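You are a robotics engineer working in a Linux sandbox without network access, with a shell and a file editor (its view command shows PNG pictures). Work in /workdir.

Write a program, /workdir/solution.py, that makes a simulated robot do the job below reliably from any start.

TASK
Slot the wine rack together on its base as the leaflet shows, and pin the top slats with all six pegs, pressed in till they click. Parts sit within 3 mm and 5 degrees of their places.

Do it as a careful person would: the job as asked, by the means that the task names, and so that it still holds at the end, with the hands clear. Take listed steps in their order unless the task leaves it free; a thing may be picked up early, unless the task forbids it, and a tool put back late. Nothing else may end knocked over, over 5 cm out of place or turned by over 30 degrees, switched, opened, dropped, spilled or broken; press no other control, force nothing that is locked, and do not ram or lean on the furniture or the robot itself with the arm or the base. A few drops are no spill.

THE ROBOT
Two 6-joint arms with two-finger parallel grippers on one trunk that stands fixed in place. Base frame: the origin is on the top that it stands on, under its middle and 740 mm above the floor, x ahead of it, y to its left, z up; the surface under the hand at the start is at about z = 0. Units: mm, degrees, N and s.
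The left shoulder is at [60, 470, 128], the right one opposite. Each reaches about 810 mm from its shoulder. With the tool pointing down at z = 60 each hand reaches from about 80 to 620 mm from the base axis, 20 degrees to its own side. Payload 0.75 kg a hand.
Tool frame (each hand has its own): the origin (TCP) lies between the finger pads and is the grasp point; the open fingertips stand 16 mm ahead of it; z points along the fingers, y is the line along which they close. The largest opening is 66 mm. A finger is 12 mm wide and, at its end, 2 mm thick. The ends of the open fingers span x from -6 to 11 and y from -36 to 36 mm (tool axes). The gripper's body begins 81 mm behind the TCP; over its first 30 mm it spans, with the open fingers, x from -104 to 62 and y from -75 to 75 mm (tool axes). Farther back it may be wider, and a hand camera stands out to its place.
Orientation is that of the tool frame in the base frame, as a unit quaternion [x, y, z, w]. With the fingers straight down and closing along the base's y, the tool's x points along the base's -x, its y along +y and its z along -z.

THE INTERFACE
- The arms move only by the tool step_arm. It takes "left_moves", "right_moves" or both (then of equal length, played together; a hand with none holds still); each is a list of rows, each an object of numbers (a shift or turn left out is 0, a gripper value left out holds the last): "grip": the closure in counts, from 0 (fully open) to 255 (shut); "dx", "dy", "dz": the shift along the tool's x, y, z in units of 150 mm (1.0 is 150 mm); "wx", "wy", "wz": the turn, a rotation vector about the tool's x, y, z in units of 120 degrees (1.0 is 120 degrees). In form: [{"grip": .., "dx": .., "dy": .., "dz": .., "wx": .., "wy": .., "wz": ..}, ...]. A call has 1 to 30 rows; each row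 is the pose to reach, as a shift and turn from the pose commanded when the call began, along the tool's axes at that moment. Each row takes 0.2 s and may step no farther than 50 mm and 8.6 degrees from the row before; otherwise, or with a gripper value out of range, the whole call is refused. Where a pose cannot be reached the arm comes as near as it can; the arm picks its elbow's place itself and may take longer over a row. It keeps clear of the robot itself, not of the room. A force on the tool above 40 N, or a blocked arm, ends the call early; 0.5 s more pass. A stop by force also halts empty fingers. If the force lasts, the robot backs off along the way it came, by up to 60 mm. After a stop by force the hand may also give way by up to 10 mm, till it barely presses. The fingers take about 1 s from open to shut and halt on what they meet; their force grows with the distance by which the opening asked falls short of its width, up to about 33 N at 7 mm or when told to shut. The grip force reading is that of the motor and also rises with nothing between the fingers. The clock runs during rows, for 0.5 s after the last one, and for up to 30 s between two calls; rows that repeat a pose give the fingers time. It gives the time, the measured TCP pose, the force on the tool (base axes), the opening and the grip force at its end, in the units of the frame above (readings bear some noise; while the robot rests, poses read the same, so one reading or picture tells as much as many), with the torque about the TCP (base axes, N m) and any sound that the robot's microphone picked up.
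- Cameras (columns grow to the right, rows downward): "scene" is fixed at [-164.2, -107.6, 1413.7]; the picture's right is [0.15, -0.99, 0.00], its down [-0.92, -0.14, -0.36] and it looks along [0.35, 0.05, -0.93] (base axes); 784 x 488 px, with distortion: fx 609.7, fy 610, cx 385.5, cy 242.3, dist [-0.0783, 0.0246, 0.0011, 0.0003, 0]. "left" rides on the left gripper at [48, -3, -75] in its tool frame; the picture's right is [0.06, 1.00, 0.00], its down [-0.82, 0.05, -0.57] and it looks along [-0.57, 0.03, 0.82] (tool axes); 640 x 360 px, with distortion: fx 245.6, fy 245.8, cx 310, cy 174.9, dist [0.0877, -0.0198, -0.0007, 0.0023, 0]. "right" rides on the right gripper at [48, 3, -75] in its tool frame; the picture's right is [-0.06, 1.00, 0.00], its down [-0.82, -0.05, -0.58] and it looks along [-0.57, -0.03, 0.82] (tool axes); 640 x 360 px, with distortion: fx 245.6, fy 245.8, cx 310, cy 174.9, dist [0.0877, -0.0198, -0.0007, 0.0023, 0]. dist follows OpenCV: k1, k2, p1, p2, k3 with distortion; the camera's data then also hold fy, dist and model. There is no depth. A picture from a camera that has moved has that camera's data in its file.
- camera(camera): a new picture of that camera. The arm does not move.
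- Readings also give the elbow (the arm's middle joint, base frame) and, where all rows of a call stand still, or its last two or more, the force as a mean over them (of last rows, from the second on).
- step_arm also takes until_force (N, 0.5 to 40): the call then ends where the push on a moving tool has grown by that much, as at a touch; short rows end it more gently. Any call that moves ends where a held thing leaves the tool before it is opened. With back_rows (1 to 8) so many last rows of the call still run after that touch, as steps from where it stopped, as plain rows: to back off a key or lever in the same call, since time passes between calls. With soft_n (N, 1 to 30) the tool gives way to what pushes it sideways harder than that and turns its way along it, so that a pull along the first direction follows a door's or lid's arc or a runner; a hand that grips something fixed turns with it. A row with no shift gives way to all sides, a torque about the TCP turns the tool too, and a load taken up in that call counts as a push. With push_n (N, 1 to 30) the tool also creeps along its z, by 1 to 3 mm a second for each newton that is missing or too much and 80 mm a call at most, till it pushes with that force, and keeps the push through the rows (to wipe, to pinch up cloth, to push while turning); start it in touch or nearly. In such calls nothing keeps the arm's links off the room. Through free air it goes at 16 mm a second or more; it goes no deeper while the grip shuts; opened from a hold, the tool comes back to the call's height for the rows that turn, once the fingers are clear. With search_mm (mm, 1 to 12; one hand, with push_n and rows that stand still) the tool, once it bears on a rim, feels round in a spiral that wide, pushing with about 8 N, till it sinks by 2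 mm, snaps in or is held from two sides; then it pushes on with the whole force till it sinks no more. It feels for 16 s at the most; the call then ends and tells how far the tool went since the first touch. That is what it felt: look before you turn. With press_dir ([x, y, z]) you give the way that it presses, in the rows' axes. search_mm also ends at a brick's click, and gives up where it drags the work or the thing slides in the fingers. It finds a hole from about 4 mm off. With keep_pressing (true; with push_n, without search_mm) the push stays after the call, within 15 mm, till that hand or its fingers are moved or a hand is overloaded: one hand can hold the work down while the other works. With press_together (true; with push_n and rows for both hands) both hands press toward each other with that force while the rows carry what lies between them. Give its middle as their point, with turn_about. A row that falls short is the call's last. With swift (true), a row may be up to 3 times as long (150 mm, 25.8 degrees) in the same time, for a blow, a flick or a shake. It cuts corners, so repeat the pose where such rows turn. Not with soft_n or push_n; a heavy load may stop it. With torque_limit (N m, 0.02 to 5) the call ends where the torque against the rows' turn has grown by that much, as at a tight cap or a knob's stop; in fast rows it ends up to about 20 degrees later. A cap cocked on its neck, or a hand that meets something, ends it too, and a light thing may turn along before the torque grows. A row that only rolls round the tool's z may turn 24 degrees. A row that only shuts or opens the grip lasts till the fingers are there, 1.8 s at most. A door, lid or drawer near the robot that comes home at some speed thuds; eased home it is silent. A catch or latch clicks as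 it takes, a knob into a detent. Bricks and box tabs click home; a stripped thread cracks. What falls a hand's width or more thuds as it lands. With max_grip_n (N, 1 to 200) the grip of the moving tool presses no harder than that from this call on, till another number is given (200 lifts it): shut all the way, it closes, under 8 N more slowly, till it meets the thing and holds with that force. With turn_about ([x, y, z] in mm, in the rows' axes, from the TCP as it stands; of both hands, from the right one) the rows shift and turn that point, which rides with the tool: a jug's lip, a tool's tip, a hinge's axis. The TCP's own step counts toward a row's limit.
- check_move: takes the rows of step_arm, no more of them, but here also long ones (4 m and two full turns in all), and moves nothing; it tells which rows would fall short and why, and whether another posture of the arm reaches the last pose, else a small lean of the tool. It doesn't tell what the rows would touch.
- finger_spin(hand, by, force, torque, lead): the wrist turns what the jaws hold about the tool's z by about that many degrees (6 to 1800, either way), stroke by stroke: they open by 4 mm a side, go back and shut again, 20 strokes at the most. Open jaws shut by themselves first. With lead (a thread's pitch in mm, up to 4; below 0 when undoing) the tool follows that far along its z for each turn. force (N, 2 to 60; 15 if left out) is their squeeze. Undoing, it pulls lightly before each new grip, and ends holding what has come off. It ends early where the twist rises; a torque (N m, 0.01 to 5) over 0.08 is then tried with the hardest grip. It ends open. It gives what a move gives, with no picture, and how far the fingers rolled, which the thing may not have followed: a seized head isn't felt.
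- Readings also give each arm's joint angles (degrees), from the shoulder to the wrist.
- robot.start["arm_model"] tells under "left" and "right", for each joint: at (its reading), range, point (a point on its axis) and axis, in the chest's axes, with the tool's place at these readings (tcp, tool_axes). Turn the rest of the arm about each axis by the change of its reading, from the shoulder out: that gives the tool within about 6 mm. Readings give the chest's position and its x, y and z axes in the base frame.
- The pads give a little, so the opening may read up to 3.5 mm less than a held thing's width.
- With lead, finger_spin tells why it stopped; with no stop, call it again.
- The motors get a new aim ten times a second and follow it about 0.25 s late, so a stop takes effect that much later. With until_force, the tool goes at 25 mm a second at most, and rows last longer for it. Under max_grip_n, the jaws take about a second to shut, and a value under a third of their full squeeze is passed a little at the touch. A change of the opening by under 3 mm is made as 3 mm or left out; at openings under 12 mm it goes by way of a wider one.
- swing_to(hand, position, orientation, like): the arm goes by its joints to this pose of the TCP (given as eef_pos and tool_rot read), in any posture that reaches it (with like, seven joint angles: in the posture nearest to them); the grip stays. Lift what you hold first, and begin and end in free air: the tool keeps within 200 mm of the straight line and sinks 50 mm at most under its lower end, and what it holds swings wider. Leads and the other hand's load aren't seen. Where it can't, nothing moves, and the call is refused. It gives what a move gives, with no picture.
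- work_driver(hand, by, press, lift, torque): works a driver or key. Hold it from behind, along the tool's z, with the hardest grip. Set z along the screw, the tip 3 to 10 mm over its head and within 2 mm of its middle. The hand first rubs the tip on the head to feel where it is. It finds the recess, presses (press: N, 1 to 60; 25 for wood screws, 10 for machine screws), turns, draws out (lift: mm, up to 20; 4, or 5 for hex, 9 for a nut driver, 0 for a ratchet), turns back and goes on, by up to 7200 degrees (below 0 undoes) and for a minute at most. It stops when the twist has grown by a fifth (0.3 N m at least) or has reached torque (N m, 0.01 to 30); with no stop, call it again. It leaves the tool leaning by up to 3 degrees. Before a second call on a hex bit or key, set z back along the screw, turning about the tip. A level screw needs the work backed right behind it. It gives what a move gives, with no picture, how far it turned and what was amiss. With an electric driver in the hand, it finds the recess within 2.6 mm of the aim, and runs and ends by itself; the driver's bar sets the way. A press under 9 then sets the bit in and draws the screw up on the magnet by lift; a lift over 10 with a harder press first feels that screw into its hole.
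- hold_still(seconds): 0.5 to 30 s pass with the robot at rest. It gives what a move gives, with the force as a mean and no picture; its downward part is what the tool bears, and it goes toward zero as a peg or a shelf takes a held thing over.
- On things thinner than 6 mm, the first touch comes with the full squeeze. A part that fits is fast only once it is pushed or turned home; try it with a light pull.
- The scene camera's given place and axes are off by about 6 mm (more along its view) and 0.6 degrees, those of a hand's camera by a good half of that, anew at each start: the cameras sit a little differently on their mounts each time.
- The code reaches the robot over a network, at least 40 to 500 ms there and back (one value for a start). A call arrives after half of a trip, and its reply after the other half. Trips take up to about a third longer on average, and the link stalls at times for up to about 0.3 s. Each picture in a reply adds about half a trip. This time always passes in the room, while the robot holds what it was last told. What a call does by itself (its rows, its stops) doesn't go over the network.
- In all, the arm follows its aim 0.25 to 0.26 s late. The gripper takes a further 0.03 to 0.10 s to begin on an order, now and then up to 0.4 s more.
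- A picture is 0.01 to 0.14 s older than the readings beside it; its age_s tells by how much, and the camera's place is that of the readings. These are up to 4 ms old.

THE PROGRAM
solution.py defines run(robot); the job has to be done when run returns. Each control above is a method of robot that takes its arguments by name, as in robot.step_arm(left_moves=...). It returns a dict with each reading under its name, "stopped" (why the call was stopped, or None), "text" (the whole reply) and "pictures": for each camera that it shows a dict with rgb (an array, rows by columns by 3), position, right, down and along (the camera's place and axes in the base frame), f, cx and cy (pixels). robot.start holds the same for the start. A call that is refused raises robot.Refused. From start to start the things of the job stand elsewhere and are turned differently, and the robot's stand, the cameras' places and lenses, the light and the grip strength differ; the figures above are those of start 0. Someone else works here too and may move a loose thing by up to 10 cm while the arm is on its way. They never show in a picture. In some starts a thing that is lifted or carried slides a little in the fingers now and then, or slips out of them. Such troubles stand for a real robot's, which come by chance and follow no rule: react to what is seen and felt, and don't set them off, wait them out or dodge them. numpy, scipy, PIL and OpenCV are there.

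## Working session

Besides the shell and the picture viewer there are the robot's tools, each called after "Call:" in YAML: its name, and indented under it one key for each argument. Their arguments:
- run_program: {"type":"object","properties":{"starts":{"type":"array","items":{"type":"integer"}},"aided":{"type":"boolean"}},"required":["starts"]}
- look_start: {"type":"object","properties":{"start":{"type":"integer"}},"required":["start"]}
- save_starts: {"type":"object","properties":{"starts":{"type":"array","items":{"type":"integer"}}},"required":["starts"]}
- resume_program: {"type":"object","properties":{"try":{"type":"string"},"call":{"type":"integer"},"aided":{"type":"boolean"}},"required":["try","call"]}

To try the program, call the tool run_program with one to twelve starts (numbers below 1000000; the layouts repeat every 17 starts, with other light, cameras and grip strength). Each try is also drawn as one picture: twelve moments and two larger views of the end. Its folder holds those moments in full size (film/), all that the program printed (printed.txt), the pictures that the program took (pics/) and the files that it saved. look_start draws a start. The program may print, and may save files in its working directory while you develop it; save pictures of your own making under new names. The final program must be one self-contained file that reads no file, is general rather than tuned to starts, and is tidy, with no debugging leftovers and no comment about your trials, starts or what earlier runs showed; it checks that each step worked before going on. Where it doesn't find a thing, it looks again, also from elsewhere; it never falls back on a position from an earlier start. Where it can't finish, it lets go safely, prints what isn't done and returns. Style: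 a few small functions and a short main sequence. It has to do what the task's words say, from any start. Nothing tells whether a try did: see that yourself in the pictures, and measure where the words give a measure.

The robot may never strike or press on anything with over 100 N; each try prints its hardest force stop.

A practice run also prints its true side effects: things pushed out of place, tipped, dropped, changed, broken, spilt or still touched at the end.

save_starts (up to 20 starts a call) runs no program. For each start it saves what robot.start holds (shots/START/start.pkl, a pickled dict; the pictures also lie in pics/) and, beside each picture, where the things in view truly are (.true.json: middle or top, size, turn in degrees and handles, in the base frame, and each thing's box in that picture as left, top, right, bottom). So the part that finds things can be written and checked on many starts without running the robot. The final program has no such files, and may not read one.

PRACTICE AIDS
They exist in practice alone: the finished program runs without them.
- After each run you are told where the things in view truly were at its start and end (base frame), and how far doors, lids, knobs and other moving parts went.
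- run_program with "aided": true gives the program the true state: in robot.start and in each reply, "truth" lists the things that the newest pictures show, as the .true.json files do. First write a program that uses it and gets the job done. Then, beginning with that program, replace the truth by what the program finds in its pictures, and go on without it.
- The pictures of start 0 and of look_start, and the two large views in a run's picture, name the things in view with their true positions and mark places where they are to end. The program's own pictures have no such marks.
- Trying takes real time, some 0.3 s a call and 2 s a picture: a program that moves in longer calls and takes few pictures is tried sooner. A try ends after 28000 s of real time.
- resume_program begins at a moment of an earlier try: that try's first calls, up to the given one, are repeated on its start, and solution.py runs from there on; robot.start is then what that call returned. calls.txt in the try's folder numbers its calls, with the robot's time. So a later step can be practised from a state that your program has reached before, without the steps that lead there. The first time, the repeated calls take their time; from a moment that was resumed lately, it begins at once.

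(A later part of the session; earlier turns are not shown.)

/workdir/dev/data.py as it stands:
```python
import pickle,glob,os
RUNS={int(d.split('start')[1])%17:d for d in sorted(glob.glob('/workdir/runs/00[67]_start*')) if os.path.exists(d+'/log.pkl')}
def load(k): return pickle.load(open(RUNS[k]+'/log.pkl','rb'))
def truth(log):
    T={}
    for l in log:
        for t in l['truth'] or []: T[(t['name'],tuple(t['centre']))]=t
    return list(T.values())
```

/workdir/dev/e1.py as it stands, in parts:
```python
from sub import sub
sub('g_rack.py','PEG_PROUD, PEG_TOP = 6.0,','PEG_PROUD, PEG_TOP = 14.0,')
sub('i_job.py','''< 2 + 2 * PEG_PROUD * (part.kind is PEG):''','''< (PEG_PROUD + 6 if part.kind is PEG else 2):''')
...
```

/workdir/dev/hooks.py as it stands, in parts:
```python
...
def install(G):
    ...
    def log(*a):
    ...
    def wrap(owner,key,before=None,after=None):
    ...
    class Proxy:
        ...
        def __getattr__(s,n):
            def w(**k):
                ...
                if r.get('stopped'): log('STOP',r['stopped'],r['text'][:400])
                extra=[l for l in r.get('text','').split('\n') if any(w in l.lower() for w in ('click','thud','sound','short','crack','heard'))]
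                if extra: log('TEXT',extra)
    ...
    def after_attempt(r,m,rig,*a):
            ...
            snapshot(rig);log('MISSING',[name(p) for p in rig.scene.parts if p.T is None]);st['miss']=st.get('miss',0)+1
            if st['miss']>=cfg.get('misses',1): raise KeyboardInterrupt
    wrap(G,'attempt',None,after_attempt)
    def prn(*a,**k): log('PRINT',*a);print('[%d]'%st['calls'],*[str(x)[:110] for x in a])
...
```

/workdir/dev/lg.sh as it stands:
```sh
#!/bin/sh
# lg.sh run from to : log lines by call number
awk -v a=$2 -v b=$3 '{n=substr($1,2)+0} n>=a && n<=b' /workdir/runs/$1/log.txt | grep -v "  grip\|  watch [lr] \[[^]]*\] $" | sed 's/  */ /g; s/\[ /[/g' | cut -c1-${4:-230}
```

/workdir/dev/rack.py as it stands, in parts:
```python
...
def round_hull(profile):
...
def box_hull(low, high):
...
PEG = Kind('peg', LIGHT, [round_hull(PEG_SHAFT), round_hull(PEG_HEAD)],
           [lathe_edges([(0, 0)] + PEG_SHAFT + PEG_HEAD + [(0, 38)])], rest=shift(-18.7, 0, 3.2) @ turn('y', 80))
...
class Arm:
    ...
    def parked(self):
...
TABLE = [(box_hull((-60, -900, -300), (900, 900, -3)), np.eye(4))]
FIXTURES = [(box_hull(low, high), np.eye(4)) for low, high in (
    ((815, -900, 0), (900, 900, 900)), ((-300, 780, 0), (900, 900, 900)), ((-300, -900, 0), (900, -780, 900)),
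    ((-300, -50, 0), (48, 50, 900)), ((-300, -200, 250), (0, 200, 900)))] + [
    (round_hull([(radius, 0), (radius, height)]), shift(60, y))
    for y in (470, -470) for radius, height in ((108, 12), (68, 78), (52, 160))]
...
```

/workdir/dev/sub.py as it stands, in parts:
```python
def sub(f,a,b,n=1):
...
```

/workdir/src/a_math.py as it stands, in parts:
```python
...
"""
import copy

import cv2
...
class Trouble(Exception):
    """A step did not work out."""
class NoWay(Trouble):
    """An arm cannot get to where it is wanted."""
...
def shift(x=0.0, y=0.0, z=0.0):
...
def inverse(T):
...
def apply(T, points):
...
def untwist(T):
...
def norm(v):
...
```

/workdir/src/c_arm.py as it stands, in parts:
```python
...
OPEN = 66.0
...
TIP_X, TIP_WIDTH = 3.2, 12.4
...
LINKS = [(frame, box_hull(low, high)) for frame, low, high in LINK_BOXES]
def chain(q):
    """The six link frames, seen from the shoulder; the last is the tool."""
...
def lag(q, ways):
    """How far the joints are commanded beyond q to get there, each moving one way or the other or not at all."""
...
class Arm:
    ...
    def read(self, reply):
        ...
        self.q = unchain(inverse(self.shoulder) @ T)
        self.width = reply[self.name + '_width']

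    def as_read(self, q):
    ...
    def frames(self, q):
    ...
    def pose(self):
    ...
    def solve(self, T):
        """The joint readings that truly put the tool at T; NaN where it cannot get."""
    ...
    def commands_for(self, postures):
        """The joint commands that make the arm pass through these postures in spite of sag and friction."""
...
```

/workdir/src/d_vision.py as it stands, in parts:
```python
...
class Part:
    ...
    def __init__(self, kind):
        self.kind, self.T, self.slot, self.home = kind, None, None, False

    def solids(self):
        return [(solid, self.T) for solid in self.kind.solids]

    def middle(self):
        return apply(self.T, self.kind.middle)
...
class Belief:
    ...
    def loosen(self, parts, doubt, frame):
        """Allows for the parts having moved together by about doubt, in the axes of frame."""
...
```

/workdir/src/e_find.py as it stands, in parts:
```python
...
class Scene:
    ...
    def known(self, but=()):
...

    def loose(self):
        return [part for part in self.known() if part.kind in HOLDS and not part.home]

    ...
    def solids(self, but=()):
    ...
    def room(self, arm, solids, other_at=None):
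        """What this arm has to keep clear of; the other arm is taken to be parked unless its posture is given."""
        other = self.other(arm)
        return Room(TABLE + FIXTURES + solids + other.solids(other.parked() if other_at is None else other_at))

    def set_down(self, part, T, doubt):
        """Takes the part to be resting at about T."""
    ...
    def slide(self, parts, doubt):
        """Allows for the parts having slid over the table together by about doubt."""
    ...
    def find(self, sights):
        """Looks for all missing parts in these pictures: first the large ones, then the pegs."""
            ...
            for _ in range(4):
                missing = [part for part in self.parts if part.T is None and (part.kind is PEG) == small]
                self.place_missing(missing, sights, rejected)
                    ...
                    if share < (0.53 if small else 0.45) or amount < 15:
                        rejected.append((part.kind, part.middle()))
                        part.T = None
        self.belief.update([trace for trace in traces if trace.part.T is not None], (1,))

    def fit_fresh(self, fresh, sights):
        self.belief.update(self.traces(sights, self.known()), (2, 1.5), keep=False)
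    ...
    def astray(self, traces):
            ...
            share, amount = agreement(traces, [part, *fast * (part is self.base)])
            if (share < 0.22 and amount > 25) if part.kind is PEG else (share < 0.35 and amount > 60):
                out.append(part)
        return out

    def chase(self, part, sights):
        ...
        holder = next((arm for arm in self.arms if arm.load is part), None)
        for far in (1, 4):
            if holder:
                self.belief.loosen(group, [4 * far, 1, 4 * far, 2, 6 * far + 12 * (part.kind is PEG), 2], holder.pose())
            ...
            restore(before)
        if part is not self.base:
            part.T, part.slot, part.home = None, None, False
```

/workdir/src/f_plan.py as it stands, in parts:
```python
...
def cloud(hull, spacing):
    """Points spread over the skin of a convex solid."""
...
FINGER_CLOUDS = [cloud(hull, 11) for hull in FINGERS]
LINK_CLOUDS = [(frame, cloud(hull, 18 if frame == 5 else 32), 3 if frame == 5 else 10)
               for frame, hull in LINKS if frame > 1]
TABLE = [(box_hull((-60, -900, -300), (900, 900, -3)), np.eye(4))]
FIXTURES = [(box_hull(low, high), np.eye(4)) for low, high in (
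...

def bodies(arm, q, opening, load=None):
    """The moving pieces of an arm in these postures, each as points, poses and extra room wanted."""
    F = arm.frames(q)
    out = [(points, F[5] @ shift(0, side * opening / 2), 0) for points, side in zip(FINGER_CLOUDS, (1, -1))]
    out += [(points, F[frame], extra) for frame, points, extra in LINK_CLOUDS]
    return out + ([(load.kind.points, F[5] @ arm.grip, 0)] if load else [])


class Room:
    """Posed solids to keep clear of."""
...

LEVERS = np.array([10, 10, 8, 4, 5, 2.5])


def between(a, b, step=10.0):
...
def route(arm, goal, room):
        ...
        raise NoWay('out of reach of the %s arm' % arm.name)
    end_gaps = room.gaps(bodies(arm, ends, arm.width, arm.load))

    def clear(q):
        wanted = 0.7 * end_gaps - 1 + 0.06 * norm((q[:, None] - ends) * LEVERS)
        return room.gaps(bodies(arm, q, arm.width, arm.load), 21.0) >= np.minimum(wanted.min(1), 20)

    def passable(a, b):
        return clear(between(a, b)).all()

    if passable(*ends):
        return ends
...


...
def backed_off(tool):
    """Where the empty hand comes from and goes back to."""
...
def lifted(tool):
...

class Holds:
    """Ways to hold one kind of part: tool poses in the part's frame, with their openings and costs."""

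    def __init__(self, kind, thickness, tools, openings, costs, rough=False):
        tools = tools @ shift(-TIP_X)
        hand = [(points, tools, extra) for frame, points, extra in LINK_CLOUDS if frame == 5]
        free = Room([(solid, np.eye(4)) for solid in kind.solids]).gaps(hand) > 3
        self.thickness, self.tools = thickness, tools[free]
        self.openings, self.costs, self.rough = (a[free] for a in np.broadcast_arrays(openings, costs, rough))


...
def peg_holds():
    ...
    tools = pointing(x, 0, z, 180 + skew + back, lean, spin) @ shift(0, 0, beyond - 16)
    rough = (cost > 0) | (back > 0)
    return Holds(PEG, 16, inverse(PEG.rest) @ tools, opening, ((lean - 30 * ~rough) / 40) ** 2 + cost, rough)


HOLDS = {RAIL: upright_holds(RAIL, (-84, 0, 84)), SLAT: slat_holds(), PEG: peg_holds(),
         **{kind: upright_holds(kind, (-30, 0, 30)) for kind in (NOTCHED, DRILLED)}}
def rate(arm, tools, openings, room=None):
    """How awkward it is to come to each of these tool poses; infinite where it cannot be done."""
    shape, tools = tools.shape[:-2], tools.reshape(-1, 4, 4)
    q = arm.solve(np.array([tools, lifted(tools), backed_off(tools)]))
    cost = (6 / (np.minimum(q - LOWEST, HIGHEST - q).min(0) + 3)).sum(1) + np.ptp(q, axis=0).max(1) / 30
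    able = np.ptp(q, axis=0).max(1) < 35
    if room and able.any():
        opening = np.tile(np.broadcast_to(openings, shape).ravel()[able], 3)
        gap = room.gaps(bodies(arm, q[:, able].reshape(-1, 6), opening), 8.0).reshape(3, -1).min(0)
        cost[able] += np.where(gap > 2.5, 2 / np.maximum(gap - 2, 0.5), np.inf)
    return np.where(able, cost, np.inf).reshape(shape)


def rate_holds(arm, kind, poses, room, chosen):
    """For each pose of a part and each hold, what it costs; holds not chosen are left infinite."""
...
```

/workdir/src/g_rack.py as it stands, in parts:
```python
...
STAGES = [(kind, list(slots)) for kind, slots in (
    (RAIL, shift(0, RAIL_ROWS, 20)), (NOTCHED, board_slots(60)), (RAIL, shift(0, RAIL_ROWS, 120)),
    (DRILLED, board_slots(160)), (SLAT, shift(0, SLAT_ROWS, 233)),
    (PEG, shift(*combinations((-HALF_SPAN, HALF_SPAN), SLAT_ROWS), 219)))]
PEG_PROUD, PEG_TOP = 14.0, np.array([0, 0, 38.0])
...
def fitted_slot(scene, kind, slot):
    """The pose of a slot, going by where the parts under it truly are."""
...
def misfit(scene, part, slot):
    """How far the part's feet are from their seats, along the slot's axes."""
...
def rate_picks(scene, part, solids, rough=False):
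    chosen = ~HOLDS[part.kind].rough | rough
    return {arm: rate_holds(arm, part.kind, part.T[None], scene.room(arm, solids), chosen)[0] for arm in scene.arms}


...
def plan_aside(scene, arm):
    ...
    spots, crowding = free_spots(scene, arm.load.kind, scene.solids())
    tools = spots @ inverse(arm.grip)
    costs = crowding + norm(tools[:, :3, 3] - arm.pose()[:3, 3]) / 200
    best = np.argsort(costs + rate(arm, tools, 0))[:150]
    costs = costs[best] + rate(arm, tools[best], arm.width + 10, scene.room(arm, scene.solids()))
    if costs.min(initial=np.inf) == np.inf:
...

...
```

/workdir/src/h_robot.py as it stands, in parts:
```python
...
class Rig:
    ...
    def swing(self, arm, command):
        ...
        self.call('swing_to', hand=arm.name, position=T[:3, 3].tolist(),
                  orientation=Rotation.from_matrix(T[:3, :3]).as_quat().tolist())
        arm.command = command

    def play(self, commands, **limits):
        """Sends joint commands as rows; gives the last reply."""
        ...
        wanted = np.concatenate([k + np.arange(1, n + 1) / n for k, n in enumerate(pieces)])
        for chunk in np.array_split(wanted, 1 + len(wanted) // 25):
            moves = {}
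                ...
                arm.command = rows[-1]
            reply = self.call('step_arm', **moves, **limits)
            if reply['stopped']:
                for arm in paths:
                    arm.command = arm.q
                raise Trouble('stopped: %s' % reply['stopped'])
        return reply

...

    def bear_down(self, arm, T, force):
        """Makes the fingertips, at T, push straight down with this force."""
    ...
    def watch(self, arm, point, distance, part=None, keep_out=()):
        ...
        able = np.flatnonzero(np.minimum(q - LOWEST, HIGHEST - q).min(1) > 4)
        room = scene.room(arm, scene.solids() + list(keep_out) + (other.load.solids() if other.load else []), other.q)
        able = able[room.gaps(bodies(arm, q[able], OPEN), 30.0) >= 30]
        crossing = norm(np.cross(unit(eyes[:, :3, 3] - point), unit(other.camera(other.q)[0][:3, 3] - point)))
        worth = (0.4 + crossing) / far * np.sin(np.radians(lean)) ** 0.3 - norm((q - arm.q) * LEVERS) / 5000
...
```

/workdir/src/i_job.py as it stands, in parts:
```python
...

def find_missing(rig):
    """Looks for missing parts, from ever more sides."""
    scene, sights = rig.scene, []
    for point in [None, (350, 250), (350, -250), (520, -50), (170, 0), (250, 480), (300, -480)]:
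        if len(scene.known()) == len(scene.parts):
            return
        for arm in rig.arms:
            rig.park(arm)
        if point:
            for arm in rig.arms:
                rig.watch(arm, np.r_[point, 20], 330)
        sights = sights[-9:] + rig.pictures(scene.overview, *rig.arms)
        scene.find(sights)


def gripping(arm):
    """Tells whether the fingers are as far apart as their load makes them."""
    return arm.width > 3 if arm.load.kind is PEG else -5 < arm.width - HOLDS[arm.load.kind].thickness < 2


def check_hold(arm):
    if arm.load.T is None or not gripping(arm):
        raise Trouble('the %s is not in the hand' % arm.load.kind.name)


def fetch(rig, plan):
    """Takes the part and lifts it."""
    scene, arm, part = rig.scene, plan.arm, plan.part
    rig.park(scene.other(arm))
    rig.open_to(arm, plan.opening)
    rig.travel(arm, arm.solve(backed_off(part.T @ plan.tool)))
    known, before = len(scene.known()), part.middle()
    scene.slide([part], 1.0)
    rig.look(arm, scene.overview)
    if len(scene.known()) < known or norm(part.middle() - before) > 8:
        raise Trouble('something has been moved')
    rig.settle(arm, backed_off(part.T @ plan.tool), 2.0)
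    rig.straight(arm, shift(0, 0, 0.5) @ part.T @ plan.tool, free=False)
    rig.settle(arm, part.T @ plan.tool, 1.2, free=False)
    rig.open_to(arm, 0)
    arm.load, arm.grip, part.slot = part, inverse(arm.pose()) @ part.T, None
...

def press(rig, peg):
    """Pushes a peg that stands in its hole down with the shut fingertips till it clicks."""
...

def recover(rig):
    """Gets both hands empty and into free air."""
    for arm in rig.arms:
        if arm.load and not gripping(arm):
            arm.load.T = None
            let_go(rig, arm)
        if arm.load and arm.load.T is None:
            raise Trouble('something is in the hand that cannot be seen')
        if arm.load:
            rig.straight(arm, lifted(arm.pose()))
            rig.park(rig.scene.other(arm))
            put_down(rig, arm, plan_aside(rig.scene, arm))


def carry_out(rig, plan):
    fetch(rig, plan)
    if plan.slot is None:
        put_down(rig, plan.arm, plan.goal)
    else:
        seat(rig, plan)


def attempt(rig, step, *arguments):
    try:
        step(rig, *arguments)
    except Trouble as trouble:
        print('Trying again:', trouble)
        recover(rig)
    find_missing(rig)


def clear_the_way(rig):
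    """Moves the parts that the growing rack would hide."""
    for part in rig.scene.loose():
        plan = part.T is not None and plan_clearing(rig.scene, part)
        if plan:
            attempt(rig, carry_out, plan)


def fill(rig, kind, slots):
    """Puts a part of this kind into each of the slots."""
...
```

```bash
cd /workdir; dev/lg.sh 018_start40 142 175 210 | sed 's/.*inhand/   inhand/'; echo; dev/lg.sh 018_start36 178 212 210| sed 's/.*inhand/   inhand/'
```

```text
[142 287s] look r:0.88 s:0.77 | 
[143 290s] straight r d [2.3 -6.7 -51. ] err [0.4 1.5 0.4] [0.3 -0.2 0. ] F [0.5 1.3 2.3] CONTACT
[144 291s] straight r d [-0.4 -1.5 -0.9] err [-0.1 1.3 0.4] [0.1 -0.1 -0. ] F [0.5 1.7 1.7] CONTACT
[145 292s] straight r d [0.1 -1.3 -0.4] err [0.3 0.4 -0. ] [0.1 -0.1 -0.1] F [1.3 1.6 0.8] CONTACT
[147 295s] straight r d [0. 0. 30.] err [-0.7 -1.1 -3.4] [-0.2 0.4 -0.1] F [-0.5 -0.2 -4.8] 
[149 304s] travel r [240.8 -8.1 148.4] err [0.3 0.2 0.1]
   inhand [1.3 0.4 -0.6 -0.1 -0. -0. ] ; feet [3.3 -1.2 31.2 3.3 -1.8 31.2]
[155 314s] straight r d [-1.2 -3.4 -15.2] err [0. -0.6 -0.7] [-0.1 -0.1 -0. ] F [2.9 8.3 -1.6] 
   inhand [1. 0.2 -0.1 -0.2 -0.1 -0.1] ; feet [-0.9 0.2 14.9 -0.9 0.2 14.6]
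[158 316s] straight r d [0.2 0.8 -2.8] err [0.8 -0.4 1.1] [-0.2 0.1 -0.2] F [0.2 1.3 0.9] 
[159 317s] straight r d [-0.8 0.4 -1.1] err [0.4 -0.4 -0.1] [-0. -0.2 0. ] F [-2. -5.9 -2.1] 
[160 319s] straight r d [-0.4 0.4 -13.4] err [0.2 1.3 7.8] [-0.1 0.6 0.1] F [-0.9 -2.2 12.9] CONTACT
   inhand [1.2 0.3 -0.6 0.1 -0.6 -0. ] ; feet [1.2 -0.2 6.7 1.2 -0.4 6.8]
[163 322s] straight r d [0. 0. 20.] err [-0.5 -1.2 -4.5] [0.3 -0.5 -0.2] F [0.5 -0.3 -4.6] 
   inhand [1.5 0.3 -0.9 0. -0.6 0.1] ; feet [-0.2 0.5 23. -0.2 0.7 22. ]
[166 324s] straight r d [0.2 -0.2 -6.5] err [0.1 0.6 1. ] [0. -0. 0.1] F [3.4 8.1 -0.4] 
   inhand [1.2 0.2 -0.6 0.1 -0.5 0. ] ; feet [0.6 0.1 16.7 0.6 -0.1 16.9]
[169 325s] straight r d [-0.1 -0.5 -4.8] err [-0.3 -1.1 -1.8] [-0. -0. 0.1] F [0.4 1.9 1.4] 
[170 327s] straight r d [0.3 1.1 1.8] err [-0.6 -1.3 -1.3] [0.1 -0.2 0.1] F [-2.5 -6.8 -3.2] 
[171 328s] straight r d [0.6 1.3 1.3] err [0. -0.7 -0.7] [-0. -0. 0.1] F [-2.6 -5.9 -1.8] 
[172 329s] straight r d [-0. 0.7 0.7] err [0.3 0.3 2.1] [-0.1 0.2 -0.1] F [-2.2 -4.6 -1.9] 
[173 330s] straight r d [-0.3 -0.3 -2.1] err [0.4 0.3 -0.6] [-0.1 0. 0.1] F [-0.3 -2.1 -0.5] 
[174 333s] straight r d [-0.4 -0.3 -12.9] err [0.3 1.6 8.5] [-0.4 0.6 0.1] F [-1.4 -2.6 14.5] CONTACT

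   inhand [0.6 0.7 0.7 -0.5 -0.2 0.6] ; feet [-2. -0.9 28.5 -2. -0.9 27.9]
[182 310s] straight l d [-1.8 0.1 -12.2] err [0.4 -0.6 0.8] [0. -0.2 0.1] F [0.5 -0.4 1.5] 
   inhand [0.3 0.9 0.5 -0.5 -0.1 0.6] ; feet [-0.6 0.5 17.1 -0.6 0.3 17. ]
[185 312s] straight l d [-0.5 0.5 -5. ] err [0.7 -0.3 1.6] [-0.2 -0.1 -0.1] F [0.3 -0.6 3.2] 
[186 313s] straight l d [-0.7 0.3 -1.6] err [-0.6 -0.2 -1. ] [0. 0. 0.2] F [1.9 -2.5 -2.3] 
[187 314s] straight l d [0.6 0.2 1. ] err [-0.3 0.7 -0.9] [-0. 0.3 -0.1] F [-1.2 1. -2.7] 
[188 315s] straight l d [0.3 -0.7 0.9] err [-0.4 0.1 -0.3] [-0. 0.2 0.3] F [-0.4 1.6 -2.4] 
[189 317s] straight l d [0.4 -0.1 -13.2] err [1.4 -0.6 8.4] [0.4 -0.8 0.3] F [-5.4 2.5 16.8] CONTACT
   inhand [0.8 0.9 1. -1.2 0.6 0.5] ; feet [-0.7 -0.2 6.3 -0.7 0.1 6.1]
[192 319s] straight l d [0. 0. 20.] err [-0.4 0. -2.6] [-0.3 0.3 0.2] F [-0.7 -0.4 -5.3] 
   inhand [0.6 1. 1.1 -1.2 0.8 0.6] ; feet [-0.5 -0.8 23.2 -0.5 -0.6 23.8]
[195 321s] straight l d [-0.8 0.1 -7.5] err [1. -0.8 2.1] [0. -0.4 -0.4] F [0.7 -1.3 1.9] 
[196 322s] straight l d [-1. 0.8 -2.1] err [-0.5 0.8 -0.7] [-0.2 -0. 0. ] F [2. -3. 0.3] 
   inhand [0.3 1. 1.2 -1. 0.9 0.6] ; feet [0.4 -0.8 15.3 0.4 -0.8 15.5]
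[199 324s] straight l d [0.2 -0.8 -3.4] err [0. -1.1 0.9] [0.1 -0.1 0.1] F [0.1 -0.2 1.5] 
[200 325s] straight l d [-0. 1.1 -0.9] err [0.3 0.3 -0.4] [0.2 0.2 -0.1] F [1.6 -2.5 0. ] 
[201 327s] straight l d [-0.3 -0.3 -13.1] err [1.7 -1.4 8.8] [0.7 -0.8 0.3] F [-4.9 3.2 17.1] CONTACT
   inhand [0.3 1.2 1.3 -1.4 1.6 0.7
[204 329s] straight l d [0. 0. 20.] err [-1.4 0.4 -2.6] [-0.1 0.5 0. ] F [-0.2 -0.4 -4.7] 
   inhand [-0.2 1.1 1.5 -1.2 1.6 0.7] ; feet [-0.1 1.4 24.3 -0.1 0.3 25.3]
[207 330s] straight l d [-0.5 0.7 -8.8] err [1.6 0.1 1.1] [0.1 -0.2 0.1] F [0.8 0.2 1.3] 
[208 331s] straight l d [-1.6 -0.1 -1.1] err [-0.5 -0.4 0.1] [-0. -0.1 0. ] F [2.2 -1.9 1.3] 
   inhand [-0.3 1.1 1.2 -1.1 1.8 0.6] ; feet [0.5 0.7 16.4 0.5 0.7 16.5]
[211 333s] straight l d [0.5 0.5 -4.4] err [0.5 -0.6 0.3] [-0. 0.2 -0. ] F [0. -2.3 1.2] 
[212 334s] straight l d [-0.5 0.6 -0.3] err [0.6 -0.4 -0.7] [0.2 0.1 0.3] F [4.6 -5. -1. ] 
```

```bash
cd /workdir; cat dev/p3.py; cat dev/sub.py
```

```text
import p1,rack
from p1 import *
orig=rack.route;sw=rack.shortest_way;LOG=[]
def sw2(nodes,passable):
    n=[0]
    def p(a,b): n[0]+=1;return passable(a,b)
    r=sw(nodes,p);LOG.append((len(nodes),n[0],r is None));return r
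rack.shortest_way=sw2
def route(arm,goal,room):
    LOG.clear()
    try: return orig(arm,goal,room)
    except Trouble:
        e=np.array([arm.q,goal]);print('\nNOROUTE',e[0],e[1],room.gaps(bodies(arm,e,arm.width)),arm.frames(e)[5][:,:3,3].ravel(),LOG);raise
exec(open('p1.py').read().replace('from rack import *',''))
def sub(f,a,b,n=1):
    f='/workdir/src/'+f if '/' not in f else f
    s=open(f).read();assert s.count(a)>=1,(f,a);assert n!=1 or s.count(a)==1,('many',f,a);open(f,'w').write(s.replace(a,b))
```

```bash
cd /workdir; cat dev/p1.py
```

```text
import os;os.environ['OMP_NUM_THREADS']=os.environ['OPENBLAS_NUM_THREADS']='1'
from rack import *
from data import *
import sys,time,pickle
np.set_printoptions(precision=0,suppress=True,linewidth=200)
def world(k):
    log=load(k);S=Scene(dict(log[0]['o'],pictures=log[0]['pics']));f=pickle.load(open(f'found{k}.pkl','rb'))
    K={x.name:x for x in (BASE,LEAFLET,DRILLED,NOTCHED,HOLDER,RAIL,SLAT,PEG)}
    for p,(n,t) in zip(S.parts,f['parts']): p.kind=K[n];p.T=t
    for a,(o,r,m,g) in zip(S.arms,f['arms']): a.offset,a.root,a.mount=o,r,m;a.q=a.parked()
    return S
def lean(T): return np.degrees(np.arccos(-T[2,2]))
def do(S,c,tag=''):
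    a=c.arm;a.width=c.opening;s=''
    try:
        route(a,a.solve(backed_off(c.part.T@c.tool)),S.room(a,S.solids()));a.q=a.solve(lifted(c.part.T@c.tool))
        a.load,a.grip=c.part,inverse(c.tool);a.width=HOLDS[c.part.kind].thickness
        n=len(route(a,a.solve(lifted(c.goal@c.tool)),S.room(a,S.solids())))
    except Trouble as e: s='NOROUTE%d'%(a.load is not None)
    a.load=None;a.q=a.parked()
    print('%s%s%s%.0f/%.0f%s'%(tag,a.name[0].upper(),c.part.kind.name[0]+('' if c.slot is not None else '>'),c.cost,lean(c.goal@c.tool),s),end=' ',flush=True)
    c.part.T=c.goal
    if c.slot is not None:
        c.part.home=True;c.part.slot=c.slot
        if c.part.kind is PEG: c.part.T=S.base.T@c.slot
if __name__=='__main__':
  for k in map(int,sys.argv[1:]):
    S=world(k);t0=time.time();print(k,end=': ')
    for kind,slots in STAGES:
        free=list(slots)
        if kind is not PEG:
          for part in S.loose():
            c=plan_clearing(S,part)
            if not c: continue
            if c.cost<np.inf: do(S,c,'*')
            else: print('*stuck',part.kind.name[0],part.T[:2,3],end=' ')
        for n in range(20):
            if not free: break
            parts=[p for p in S.loose() if p.kind is kind]
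            c=parts and plan_carry(S,parts,free)
            if not c: print('FAIL',kind.name,[p.T[:2,3] for p in parts],end=' ');break
            do(S,c);free=[T for T in free if T is not c.slot]
    print('%.0fs'%(time.time()-t0))
```

```bash
cd /workdir; ./e <<'E'
from sub import sub
# ---- arm
sub('c_arm.py','''        self.width = reply[self.name + '_width']
''','''        self.width, self.angles = reply[self.name + '_width'], reply[self.name + '_joint angles']
''')
# ---- vision
sub('d_vision.py','''        self.kind, self.T, self.slot, self.home = kind, None, None, False
''','''        self.kind, self.T, self.slot, self.home = kind, None, None, False
        self.lost_at, self.plainness, self.failed_holds = None, 1.0, []

    def lose(self):
        self.lost_at, self.T, self.slot, self.home = self.middle(), None, None, False
''')
sub('e_find.py','''                        rejected.append((part.kind, part.middle()))
                        part.T = None
''','''                        rejected.append((part.kind, part.middle()))
                        part.T = None
                    elif part.lost_at is not None and norm(part.middle() - part.lost_at) < 4:
                        part.plainness *= 0.6
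''')
sub('e_find.py','''            if (share < 0.22 and amount > 25) if part.kind is PEG else (share < 0.35 and amount > 60):
''','''            least_share, least_amount = (0.22, 25) if part.kind is PEG else (0.35, 60)
            if share < least_share * part.plainness and amount > least_amount:
''')
sub('e_find.py','''        for far in (1, 4):
            if holder:''','''        for far in (1, 4, 8)[:2 + (part is self.base)]:
            if holder:''')
sub('e_find.py','''        if part is not self.base:
            part.T, part.slot, part.home = None, None, False
''','''        if holder or part is self.base:
            part.plainness *= 0.8
            raise Trouble('the %s cannot be made out' % part.kind.name)
        part.lose()
''')
sub('e_find.py','''    def loose(self):''','''    def missing(self):
        return [part for part in self.parts if part.T is None]

    def loose(self):''')
sub('e_find.py','''[part for part in self.parts if part.T is None and (part.kind is PEG) == small]''','''[part for part in self.missing() if (part.kind is PEG) == small]''')
# ---- planning
sub('f_plan.py','''LINK_CLOUDS = [(frame, cloud(hull, 18 if frame == 5 else 32), 3 if frame == 5 else 10)
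               for frame, hull in LINKS if frame > 1]
''','''HAND_CLOUDS = [cloud(hull, 14) for frame, hull in LINKS if frame == 5]
ARM_CLOUDS = [(frame, cloud(hull, 32)) for frame, hull in LINKS if 1 < frame < 5]
''')
sub('f_plan.py','''def bodies(arm, q, opening, load=None):
    """The moving pieces of an arm in these postures, each as points, poses and extra room wanted."""
    F = arm.frames(q)
    out = [(points, F[5] @ shift(0, side * opening / 2), 0) for points, side in zip(FINGER_CLOUDS, (1, -1))]
    out += [(points, F[frame], extra) for frame, points, extra in LINK_CLOUDS]
    return out + ([(load.kind.points, F[5] @ arm.grip, 0)] if load else [])
''','''def hand(tools, opening):
    """The pieces of a hand at these poses, fingers first, each as points, poses and extra room wanted."""
    fingers = [(points, tools @ shift(0, side * opening / 2), 0) for points, side in zip(FINGER_CLOUDS, (1, -1))]
    return fingers + [(points, tools, 3) for points in HAND_CLOUDS]


def bodies(arm, q, opening, load=None):
    """The moving pieces of an arm in these postures."""
    F = arm.frames(q)
    out = hand(F[5], opening) + [(points, F[frame], 10) for frame, points in ARM_CLOUDS]
    return out + ([(load.kind.points, F[5] @ arm.grip, 0)] if load else [])
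''')
sub('f_plan.py','''LEVERS = np.array([10, 10, 8, 4, 5, 2.5])

''','''OWN_FOOT = Room([(round_hull([(r, -128), (r, top)]), np.eye(4)) for r, top in ((123, -35), (53, 48))])
LEVERS = np.array([10, 10, 8, 4, 5, 2.5])


def allowed(q, opening):
    """The robot keeps a hand away from the foot of its arm, and goes by its readings in that."""
    return OWN_FOOT.gaps(hand(chain(q)[5], opening), 1.0) > 0

''')
sub('f_plan.py','''    end_gaps = room.gaps(bodies(arm, ends, arm.width, arm.load))

    def clear(q):
        wanted = 0.7 * end_gaps - 1 + 0.06 * norm((q[:, None] - ends) * LEVERS)
        return room.gaps(bodies(arm, q, arm.width, arm.load), 21.0) >= np.minimum(wanted.min(1), 20)
''','''    end_gaps = room.gaps(bodies(arm, ends, arm.width, arm.load))
    if end_gaps[1] < -2:
        raise NoWay('no room for the %s arm' % arm.name)

    def clear(q):
        away = norm((q[:, None] - ends) * LEVERS)
        wanted = np.minimum((0.7 * end_gaps - 1 + 0.06 * away).min(1), 20)
        gaps = room.gaps(bodies(arm, q, arm.width, arm.load), 21.0)
        return (gaps >= wanted) & (allowed(q, arm.width) | (away.min(1) < 25))
''')
sub('f_plan.py','''        hand = [(points, tools, extra) for frame, points, extra in LINK_CLOUDS if frame == 5]
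        free = Room([(solid, np.eye(4)) for solid in kind.solids]).gaps(hand) > 3
''','''        free = Room([(solid, np.eye(4)) for solid in kind.solids]).gaps(hand(tools, 0)[2:]) > 3
''')
sub('f_plan.py','''    rough = (cost > 0) | (back > 0)
''','''    rough = (cost > 0) | (back > 0) | (lean < 10)
''')
sub('f_plan.py','''    q = arm.solve(np.array([tools, lifted(tools), backed_off(tools)]))
''','''    q = arm.solve(np.array([tools, shift(0, 0, 14) @ tools, lifted(tools), backed_off(tools)]))
''')
sub('f_plan.py','''        opening = np.tile(np.broadcast_to(openings, shape).ravel()[able], 3)
        gap = room.gaps(bodies(arm, q[:, able].reshape(-1, 6), opening), 8.0).reshape(3, -1).min(0)
''','''        q, opening = q[:, able].reshape(-1, 6), np.tile(np.broadcast_to(openings, shape).ravel()[able], 4)
        gap = (room.gaps(bodies(arm, q, opening), 8.0) * allowed(q, opening)).reshape(4, -1).min(0)
''')
sub('f_plan.py','''class Holds:''','''def over_table(tools):
    """The tool poses, raised where the fingertips would meet the table."""
    tips = tools[..., 2, :] @ np.array([(x, y, 16, 1) for x in TIP_X + TIP_WIDTH / 2 * np.array([-1, 1])
                                        for y in (-10, 10)]).T
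    return shift(0, 0, np.maximum(1 - tips.min(-1), 0)) @ tools


class Holds:''')
sub('g_rack.py','''    chosen = ~HOLDS[part.kind].rough | rough
    return {arm: rate_holds(arm, part.kind, part.T[None], scene.room(arm, solids), chosen)[0] for arm in scene.arms}
''','''    """For each arm and hold, what it costs to take the part; holds like those that have failed cost more."""
    holds = HOLDS[part.kind]
    costs = {arm: rate_holds(arm, part.kind, part.T[None], scene.room(arm, solids), ~holds.rough | rough)[0]
             for arm in scene.arms}
    for arm, tool in part.failed_holds:
        costs[arm] += 2 * (norm(untwist(inverse(tool) @ holds.tools)) < 22)
    return costs
''')
sub('g_rack.py','''    tools = spots @ inverse(arm.grip)
    costs = crowding + norm(tools[:, :3, 3] - arm.pose()[:3, 3]) / 200
    best = np.argsort(costs + rate(arm, tools, 0))[:150]
''','''    tools = over_table(spots @ inverse(arm.grip))
    costs = crowding + norm(tools[:, :3, 3] - arm.pose()[:3, 3]) / 200
    best = np.argsort(costs + rate(arm, tools, 0))[:400]
''')
# ---- robot
sub('h_robot.py','''                  orientation=Rotation.from_matrix(T[:3, :3]).as_quat().tolist())
''','''                  orientation=Rotation.from_matrix(T[:3, :3]).as_quat().tolist(), like=list(arm.angles))
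''')
sub('h_robot.py','''    def play(self, commands, **limits):''','''    def play(self, commands):''')
sub('h_robot.py','1 + len(wanted) // 25','1 + len(wanted) // 21')
sub('h_robot.py','''            reply = self.call('step_arm', **moves, **limits)
            if reply['stopped']:
                for arm in paths:
                    arm.command = arm.q
                raise Trouble('stopped: %s' % reply['stopped'])
''','''            reply = self.call('step_arm', **moves)
            if reply['stopped'] or 'out of reach' in reply['text']:
                for arm in paths:
                    arm.command = arm.q if reply['stopped'] else arm.q + lag(arm.q, 0)
                raise Trouble('the arm was stopped: %s' % (reply['stopped'] or 'out of reach'))
''')
sub('h_robot.py','''    def bear_down(self''','''    def wiggle(self, arm, T):
        """Circles about T, so that what bears on a chamfer slides in."""
        k = np.arange(18)
        radius = np.minimum(3, 1.5 * np.minimum(k + 1, k[::-1]))
        path = arm.solve(shift(radius * np.cos(k * np.pi / 4), radius * np.sin(k * np.pi / 4)) @ T)
        if not np.isnan(path).any():
            self.play({arm: arm.commands_for(path)})

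    def bear_down(self''')
sub('h_robot.py','''        able = able[room.gaps(bodies(arm, q[able], OPEN), 30.0) >= 30]
''','''        able = able[(room.gaps(bodies(arm, q[able], OPEN), 30.0) >= 30) & allowed(q[able], OPEN)]
''')
s=open('/workdir/src/i_job.py').read()
a=s.index('def find_missing(');
s=s[:a]+'''def find_missing(rig):
    """Looks for the missing parts from ever more sides, first about where they were lost."""
    scene, sights = rig.scene, []
    unknown = [(box_hull((0, -700, 0), (800, 700, 80)), np.eye(4))]
    places = [part.lost_at[:2] for part in scene.missing() if part.lost_at is not None][:2] * 2
    for place in [None] + places + [(350, 250), (350, -250), (520, -50), (170, 0), (250, 480), (300, -480)]:
        for arm in rig.arms:
            rig.park(arm)
        if place is not None:
            for arm in rig.arms:
                rig.watch(arm, np.r_[scene.random.normal(place, 25), 20], 280, keep_out=unknown)
        sights = sights[-9:] + rig.pictures(scene.overview, *rig.arms)
        scene.find(sights)
        if not scene.missing():
            return
    scene.phantoms = []


def gripping(arm):
    """Tells whether the fingers are as far apart as their load makes them."""
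    return arm.width > 3 if arm.load.kind is PEG else -5 < arm.width - HOLDS[arm.load.kind].thickness < 2


def check_hold(arm):
    if not gripping(arm):
        raise Trouble('the %s is not in the hand' % arm.load.kind.name)


def look_before_taking(rig, arm, part):
    scene = rig.scene
    before = {other: other.middle() for other in scene.known() if other is part or other.kind is not PEG}
    scene.slide([part], 1.0)
    rig.look(arm, scene.overview)
    if part.T is None and part.kind is PEG:
        scene.phantoms.append((PEG, part.lost_at))
    if any(other.T is None or norm(other.middle() - place) > 8 for other, place in before.items()):
        raise Trouble('something has been moved')


def fetch(rig, plan):
    """Takes the part and lifts it."""
    arm, part = plan.arm, plan.part
    rig.park(rig.scene.other(arm))
    rig.open_to(arm, plan.opening)
    rig.travel(arm, arm.solve(backed_off(part.T @ plan.tool)))
    look_before_taking(rig, arm, part)
    tool = over_table(part.T @ plan.tool)
    rig.settle(arm, backed_off(tool), 2.0)
    rig.straight(arm, shift(0, 0, 0.5) @ tool, free=False)
    rig.settle(arm, tool, 1.2, free=False)
    rig.open_to(arm, 0)
    arm.load, arm.grip, part.slot = part, inverse(arm.pose()) @ part.T, None
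    arm.grip[1, 3] -= apply(arm.grip, plan.tool[:3, 3])[1]
    check_hold(arm)
    rig.straight(arm, lifted(arm.pose()))
    check_hold(arm)


def look_at_load(rig, arm, *owners, doubt=1.0):
    """Measures how the part sits in the fingers."""
    check_hold(arm)
    turning = 4.0 if arm.load.kind is PEG else 1.0
    spread = np.r_[1.5, 0.6, 1.5, turning * np.array([0.5, 1.5, 0.5])]
    rig.scene.belief.loosen([arm.load], doubt * spread, arm.pose())
    rig.look(arm, *owners, doubtful=[arm.load] * (doubt > 0.5))


def let_go(rig, arm):
    rig.open_to(arm, min(arm.width + 9, OPEN))
    arm.load = None
    rig.straight(arm, backed_off(arm.pose()))


def put_down(rig, arm, spot):
    """Sets the held part on the table."""
    part = arm.load
    rig.travel(arm, arm.solve(lifted(over_table(spot @ inverse(arm.grip)))))
    if part.kind is not PEG:
        look_at_load(rig, arm)
    check_hold(arm)
    tool = over_table(shift(0, 0, -0.7 * (part.kind is not PEG)) @ spot @ inverse(arm.grip))
    rig.settle(arm, shift(0, 0, 7) @ tool, 1.5)
    rig.straight(arm, tool, 0.06, free=False)
    rig.scene.set_down(part, spot, 4.0 if part.kind is PEG else 2.0)
    let_go(rig, arm)
    part.T = spot
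    rig.look(arm, doubtful=[part])


def seat(rig, plan):
    """Lowers the held part into its slot while both cameras watch, and lets go once it is in."""
    scene, arm, part = rig.scene, plan.arm, plan.part
    other, in_slot = scene.other(arm), inverse(scene.base.T @ plan.slot) @ plan.goal
    entry, tolerance = (16.0, (3.5, 3.5, PEG_PROUD + 6)) if part.kind is PEG else (12.0, (2, 2, 2))

    def tool(height):
        return shift(0, 0, height) @ fitted_slot(scene, part.kind, plan.slot) @ in_slot @ inverse(arm.grip)

    def is_in(doubt=1.0):
        look_at_load(rig, arm, other, doubt=doubt)
        return np.all(misfit(scene, part, plan.slot) < tolerance)

    def lower():
        if Room(scene.solids()).gaps(hand(np.array([tool(0), tool(entry)]), arm.width)).min() < -1:
            raise NoWay('the hand has no room at the rack')
        rig.settle(arm, tool(entry + 4), 1.5)
        if is_in(0.3):
            return True
        rig.settle(arm, tool(entry))
        rig.straight(arm, tool(-1.5), 0.06, free=False)
        if is_in():
            return True
        rig.wiggle(arm, tool(max(misfit(scene, part, plan.slot)[2] - PEG_PROUD * (part.kind is PEG) - 6, -1.5)))
        rig.straight(arm, tool(-1.5), 0.06, free=False)
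        return is_in()

    rig.travel(arm, arm.solve(tool(30)))
    check_hold(arm)
    rig.watch(other, part.middle() - [0, 0, 20], 150 if part.kind is PEG else 240, part,
              arm.solids(arm.solve(tool(0))) + arm.solids(arm.solve(backed_off(tool(0)))))
    for _ in range(3):
        if is_in() or lower():
            break
        rig.straight(arm, shift(0, 0, 20) @ arm.pose())
    else:
        raise Trouble('the %s does not go in' % part.kind.name)
    part.slot = plan.slot
    let_go(rig, arm)
    scene.belief.loosen([part], np.array([1, 1, 1.5, 1, 1, 0.5]), part.T)
    rig.look(arm, other)
    if part.T is None or np.any(misfit(scene, part, plan.slot) > np.maximum(tolerance, (3, 3, 2))):
        raise Trouble('the %s has not stayed in its place' % part.kind.name)
    part.home = part.kind is not PEG


def carry_out(rig, plan):
    try:
        fetch(rig, plan)
        if plan.slot is None:
            put_down(rig, plan.arm, plan.goal)
        else:
            seat(rig, plan)
    except Trouble:
        plan.part.failed_holds.append((plan.arm, plan.tool))
        raise


'''+s[s.index('def press('):s.index('def recover(')]+'''def recover(rig):
    """Gets both hands empty and into free air."""
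    scene = rig.scene
    for arm in sorted(rig.arms, key=lambda arm: arm.load is not None):
        if arm.load and not gripping(arm):
            arm.load.lose()
            let_go(rig, arm)
        with contextlib.suppress(NoWay):
            rig.travel(arm, arm.solve(shift(0, 0, max(140 - arm.pose()[2, 3], 25)) @ arm.pose()))
        rig.swing(arm, arm.command)
        if arm.load:
            put_down(rig, arm, plan_aside(scene, arm))
        rig.park(arm)


def open_slots(scene):
    """The first kind of part that still has empty slots, and those slots."""
    for kind, slots in STAGES:
        free = [slot for slot in slots if not any(part.home and part.slot is slot for part in scene.parts)]
        if free:
            return kind, free
    return None, []


def clear_the_way(rig, seen):
    """Moves one of the parts that the growing rack would hide; tells whether there was one."""
    for part in rig.scene.loose():
        if part not in seen:
            seen.add(part)
            plan = part.slot is None and plan_clearing(rig.scene, part)
            if plan:
                carry_out(rig, plan)
                return True
    return False


def fill(rig, kind, slots):
    """Does one thing towards filling one of the slots."""
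    parts = [part for part in rig.scene.loose() if part.kind is kind]
    standing = [part for part in parts if kind is PEG and part.slot is not None]
    if standing:
        return press(rig, standing[0])
    plan = parts and plan_carry(rig.scene, parts, slots)
    if not plan:
        find_missing(rig)
        raise Trouble('no %s can be got at' % kind.name)
    carry_out(rig, plan)


def build(rig):
    """Goes through the leaflet's steps; after any trouble it tidies up and looks again."""
    scene, sought, cleared, troubles, shaken = rig.scene, set(), {}, 0, False
    for _ in range(150):
        kind, slots = open_slots(scene)
        if not slots or troubles > 8:
            return
        try:
            if shaken:
                recover(rig)
            if not sought.issuperset(scene.missing()):
                find_missing(rig)
            shaken, sought = False, set(scene.missing())
            if kind is PEG or not clear_the_way(rig, cleared.setdefault(slots[0][2, 3], set())):
                fill(rig, kind, slots)
            troubles *= len(open_slots(scene)[1]) == len(slots)
        except Trouble as trouble:
            print('Trying again, as', trouble)
            troubles, shaken = troubles + 1, True


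def leave(rig):
    """Sets down whatever is still held and takes the hands away."""
    for _ in range(3):
        with contextlib.suppress(Trouble):
            return recover(rig)


def run(robot):
    rig = Rig(robot)
    try:
        survey(rig)
        build(rig)
    except Trouble as trouble:
        print('Giving up, as', trouble)
    leave(rig)
    undone = [part.kind.name for part in rig.scene.parts if part.kind in HOLDS and not part.home]
    print('Not in place: ' + ', '.join(undone) if undone else 'The rack is built and pinned.')
'''
open('/workdir/src/i_job.py','w').write(s)
sub('a_math.py','import copy\n','import contextlib\nimport copy\n')
sub('/workdir/dev/hooks.py','''    wrap(G,'attempt',None,after_attempt)''','''    wrap(G,'find_missing',None,after_attempt)
    wrap(G,'recover',lambda rig:log('RECOVER'))
    wrap(Rig,'wiggle',None,lambda r,m,rig,arm,T:log('  wiggle err',arm.pose()[:3,3]-T[:3,3]))''')
sub('/workdir/dev/hooks.py',"cfg.get('misses',1)","cfg.get('misses',3)")
sub('/workdir/dev/hooks.py',"('click','thud','sound','short','crack','heard')","('click','thud','sound','short','crack','heard','left the')")
E
echo '{}' > dev/cfg.json; cd dev; (python3 p3.py 0 1 2 3 4 5 6 7 8 > /tmp/a.txt 2>&1 &  python3 p3.py 9 10 11 12 13 14 15 16 > /tmp/b.txt 2>&1; wait); cat /tmp/a.txt /tmp/b.txt | cut -c1-330
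```

```text
0: *Rs>9/0 *Rp>8/35 Lr2/10 Lr3/10 Rn2/0 Rn8/50 Lr3/10 Lr3/20 Rd3/20 Rd>8/10 Ld3/10 Ls3/20 Ls4/30 Rs4/30 Rp3/50 Rp3/60 Rp3/50 Rp>9/15 Lp3/55 Rp>9/10 Rp3/50 Rp>10/40 Rp3/55 26s
1: *Lp>10/50 *Rp>10/55 *Lp>9/20 *Lp>9/5 *Lp>9/10 Lr2/0 Lr2/0 Ln2/10 Ln3/20 Lr5/0 Lr3/10 Ld4/20 Rd4/50 Ls3/10 Ls3/20 Rs>9/0 Ls3/20 Rp3/50 Lp3/55 Lp3/55 Lp3/55 Lp3/60 Lp>9/25 Lp3/50 36s
2: *Lp>8/5 *Lp>12/55 Lr2/0 Lr3/10 Rn3/10 Ln3/30 Lr3/10 Lr6/20 Rd3/20 Rd>8/10 Ld2/10 Ls3/20 Ls4/20 Rs5/40 Lp3/50 Lp3/55 Rp3/55 Rp3/60 Rp4/60 Rp>9/5 Lp3/45 25s
3: *Rp>12/40 *Rp>9/15 Lr2/10 Lr3/20 Rn2/0 Rn3/30 Lr3/20 Lr3/30 Rd3/20 Rd4/50 Rs3/20 Ls4/40 Rs4/30 Rp3/50 Lp3/55 Rp3/55 Rp3/50 Rp3/60 Rp>9/15 Lp3/50 21s
4: *Ls>9/0 *Rp>8/25 *Rp>8/25 *Rp>9/35 Lr2/10 Lr3/20 Rn2/0 Rn>8/10 Ln3/20 Lr3/10 Lr3/30 Rd3/10 Rd>8/10 Ld3/10 Ls3/20 Rs4/30 Rs4/30 Rp3/50 Rp3/45 Rp3/55 Rp3/65 Rp5/65 Rp>9/20 Lp3/60 24s
5: *Lp>11/25 *Rp>9/35 *Rp>9/45 *Rp>12/50 Lr2/0 Lr2/10 Ln6/20 Rn3/30 Lr3/10 Lr3/20 Ld4/30 Rd4/40 Ls3/20 Ls4/30 Rs>9/0 Ls3/20 Rp3/50 Rp3/50 Rp3/50 Rp4/70 Rp>8/20 Lp3/50 Rp>9/25 Lp3/55 25s
6: *Rp>8/0 Lr2/0 Lr3/20 Rn3/10 Rn3/30 Lr3/10 Lr7/40 Rd3/20 Rd4/50 Ls3/20 Rs3/20 Rs5/30 Rp3/50 Rp3/65 Rp3/70 Rp5/30 Rp>9/5 Rp3/50 Rp>9/15 
NOROUTE [ -4. -27. 101.  -4. 104.  55.] [-82.  33.  76.   4.  47. -16.] [25. 11.] [ 271.  447.  311.  147. -104.   66.] [(416, 97, False), (438, 130, False), (410, 151, False), (360, 144, False)]
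Lp3/55NOROUTE0 29s
7: Lr2/0 Lr3/10 *Ls>9/0 Rn2/10 Ln4/30 Lr3/10 Lr3/20 Rd3/20 Rd>8/0 Ld3/10 Ls3/20 Ls4/20 Rs6/40 Rp3/50 Rp3/45 
NOROUTE [121.   9. 134. -41.  75. 152.] [  68.    7.   71.  -24.   82. -126.] [12. 25.] [  64. -233.   49.  309.  -80.  304.] [(214, 210, False), (245, 124, False), (256, 111, False), (240, 97, False)]
Rp4/30NOROUTE1 Lp>8/0 Lp3/50 Rp>10/15 Lp3/50 Rp>10/30 Lp3/55 36s
8: *Lp>9/30 Lr2/0 Lr2/0 Ln2/10 Ln3/20 Lr2/0 Lr7/10 Ld3/20 Ld6/30 Ls3/10 Ls3/20 Rs>9/0 Ls3/10 Lp3/50 Rp3/50 Rp3/55 Rp3/65 Rp4/70 Rp>9/20 Lp3/60 22s
9: *Rs>9/10 *Lp>10/40 Lr2/0 Lr2/10 Rn3/10 Ln3/20 Lr3/0 Lr3/20 Rd3/20 Rd>8/10 Ld2/10 Ls3/20 Rs4/40 Rs6/40 Rp3/60 Rp3/45 Rp3/60 Rp>9/10 Lp3/55 Rp>9/25 Lp3/50 Rp>12/55 Lp3/50 28s
10: *Rs>9/0 *Lp>8/5 *Rp>9/35 *Lp>9/30 *Rp>9/10 Lr2/10 Lr3/20 Rn2/0 Rn5/50 Lr3/10 Lr3/30 Rd3/10 Rd>8/10 Ld3/10 Rs3/20 Ls4/30 Rs5/30 Lp3/50 Rp3/50 Rp3/50 Lp3/50 Lp3/60 Rp>11/25 Rp3/50 26s
11: *Lp>8/5 *Rp>9/30 Lr2/0 Lr2/10 Rn5/0 Ln3/30 Lr3/10 Lr3/10 Rd3/20 Rd>8/10 Ld3/20 Ls3/10 Ls3/20 Rs4/30 Lp3/50 Rp3/50 Rp3/55 Rp3/65 Rp4/65 Rp4/60 23s
12: *Rs>9/10 *Lp>10/25 *Lp>9/0 *Lp>10/25 Lr2/0 Lr2/10 Rn3/10 Ln4/30 Lr3/10 Lr3/10 Rd4/30 Rd>8/10 Ld2/10 Ls3/10 Ls3/20 Rs8/30 Lp3/50 Lp3/55 Lp3/50 Rp3/55 Rp4/70 Rp>9/50 Lp3/50 27s
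13: *Ls>9/0 *Lp>9/5 *Rp>10/45 Lr2/0 Lr3/10 Ln2/10 Rn3/10 Lr3/10 Lr3/20 Rd3/20 Rd>8/0 Ld2/10 Ls3/20 Ls4/30 Rs5/30 Lp3/50 Rp3/55 Rp3/60 Rp3/50 Rp>9/30 Lp3/55 Rp>10/40 Lp3/55 28s
14: *Lp>9/5 *Rp>10/45 *Lp>9/15 Lr2/0 Lr2/0 Ln3/10 Ln4/30 Lr3/0 Lr7/10 Ld3/30 Rd4/50 Ls3/10 Ls3/20 Rs>9/0 Ls3/10 Lp3/50 Rp3/50 Lp3/55 Lp3/55 Rp>8/30 Lp3/45 Rp>9/35 Lp3/50 35s
15: *Rp>11/20 Lr3/10 Lr3/30 Rn3/10 Rn>9/0 Ln2/10 Lr3/20 Lr4/30 Rd3/20 Rd5/60 Ls3/30 Rs5/40 Rs>10/0 Ls5/40 Lp3/50 Rp3/50 Rp3/60 Rp3/60 Rp3/65 Rp>10/15 Lp3/50 25s
16: *Rp>11/50 *Rp>8/5 *Lp>9/40 *Rp>9/40 Lr2/0 Lr3/20 Rn2/0 Rn8/50 Lr3/10 Lr3/20 Rd3/10 Rd>8/0 Ld3/10 Ls3/20 Ls4/30 Rs4/30 Lp3/50 Rp3/50 Rp3/50 Rp3/55 Rp3/45 Rp4/65 23s
```

```bash
cd /workdir; ./e <<'E'
from sub import sub
sub('i_job.py','''    rig.open_to(arm, min(arm.width + 9, OPEN))
    arm.load = None
''','''    arm.load = None
    rig.open_to(arm, min(arm.width + 9, OPEN))
''')
sub('i_job.py','''    let_go(rig, arm)
    part.T = spot
''','''    let_go(rig, arm)
''')
sub('i_job.py','''def recover(rig):
    """Gets both hands empty and into free air."""
    scene = rig.scene
''','''def withdraw(rig, arm):
    """Takes the hand out from among the parts, and up from whatever may stand unseen on the table."""
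    with contextlib.suppress(NoWay):
        if Room(TABLE + rig.scene.solids()).gaps(bodies(arm, arm.q[None], arm.width, arm.load))[0] < 8:
            rig.straight(arm, (lifted if arm.load else backed_off)(arm.pose()))
        if arm.pose()[2, 3] < 120:
            rig.travel(arm, arm.solve(shift(0, 0, 130 - arm.pose()[2, 3]) @ arm.pose()))
    rig.swing(arm, arm.command)


def recover(rig):
    """Gets both hands empty and parks them."""
''')
sub('i_job.py','''        with contextlib.suppress(NoWay):
            rig.travel(arm, arm.solve(shift(0, 0, max(140 - arm.pose()[2, 3], 25)) @ arm.pose()))
        rig.swing(arm, arm.command)
        if arm.load:
            put_down(rig, arm, plan_aside(scene, arm))
''','''        withdraw(rig, arm)
        if arm.load:
            put_down(rig, arm, plan_aside(rig.scene, arm))
''')
sub('e_find.py','''        return Room(TABLE + FIXTURES + solids + other.solids(other.parked() if other_at is None else other_at))
''','''        if other_at is None:
            return Room(TABLE + FIXTURES + solids + other.solids(other.parked()))
        return Room(TABLE + FIXTURES + solids + other.solids(other_at) + (other.load.solids() if other.load else []))
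''')
sub('h_robot.py','''scene.solids() + list(keep_out) + (other.load.solids() if other.load else []), other.q)''','''scene.solids() + list(keep_out), other.q)''')
sub('i_job.py','''            troubles *= len(open_slots(scene)[1]) == len(slots)
''','''            if len(open_slots(scene)[1]) != len(slots):
                troubles = 0
''')
E
ls runs/018_start37/snap | head -4; echo '{"resume":"/workdir/runs/018_start37/snap/0068.pkl","carries":1}' > dev/cfg.json
```

```text
0039.pkl
0055.pkl
0068.pkl
0106.pkl
```

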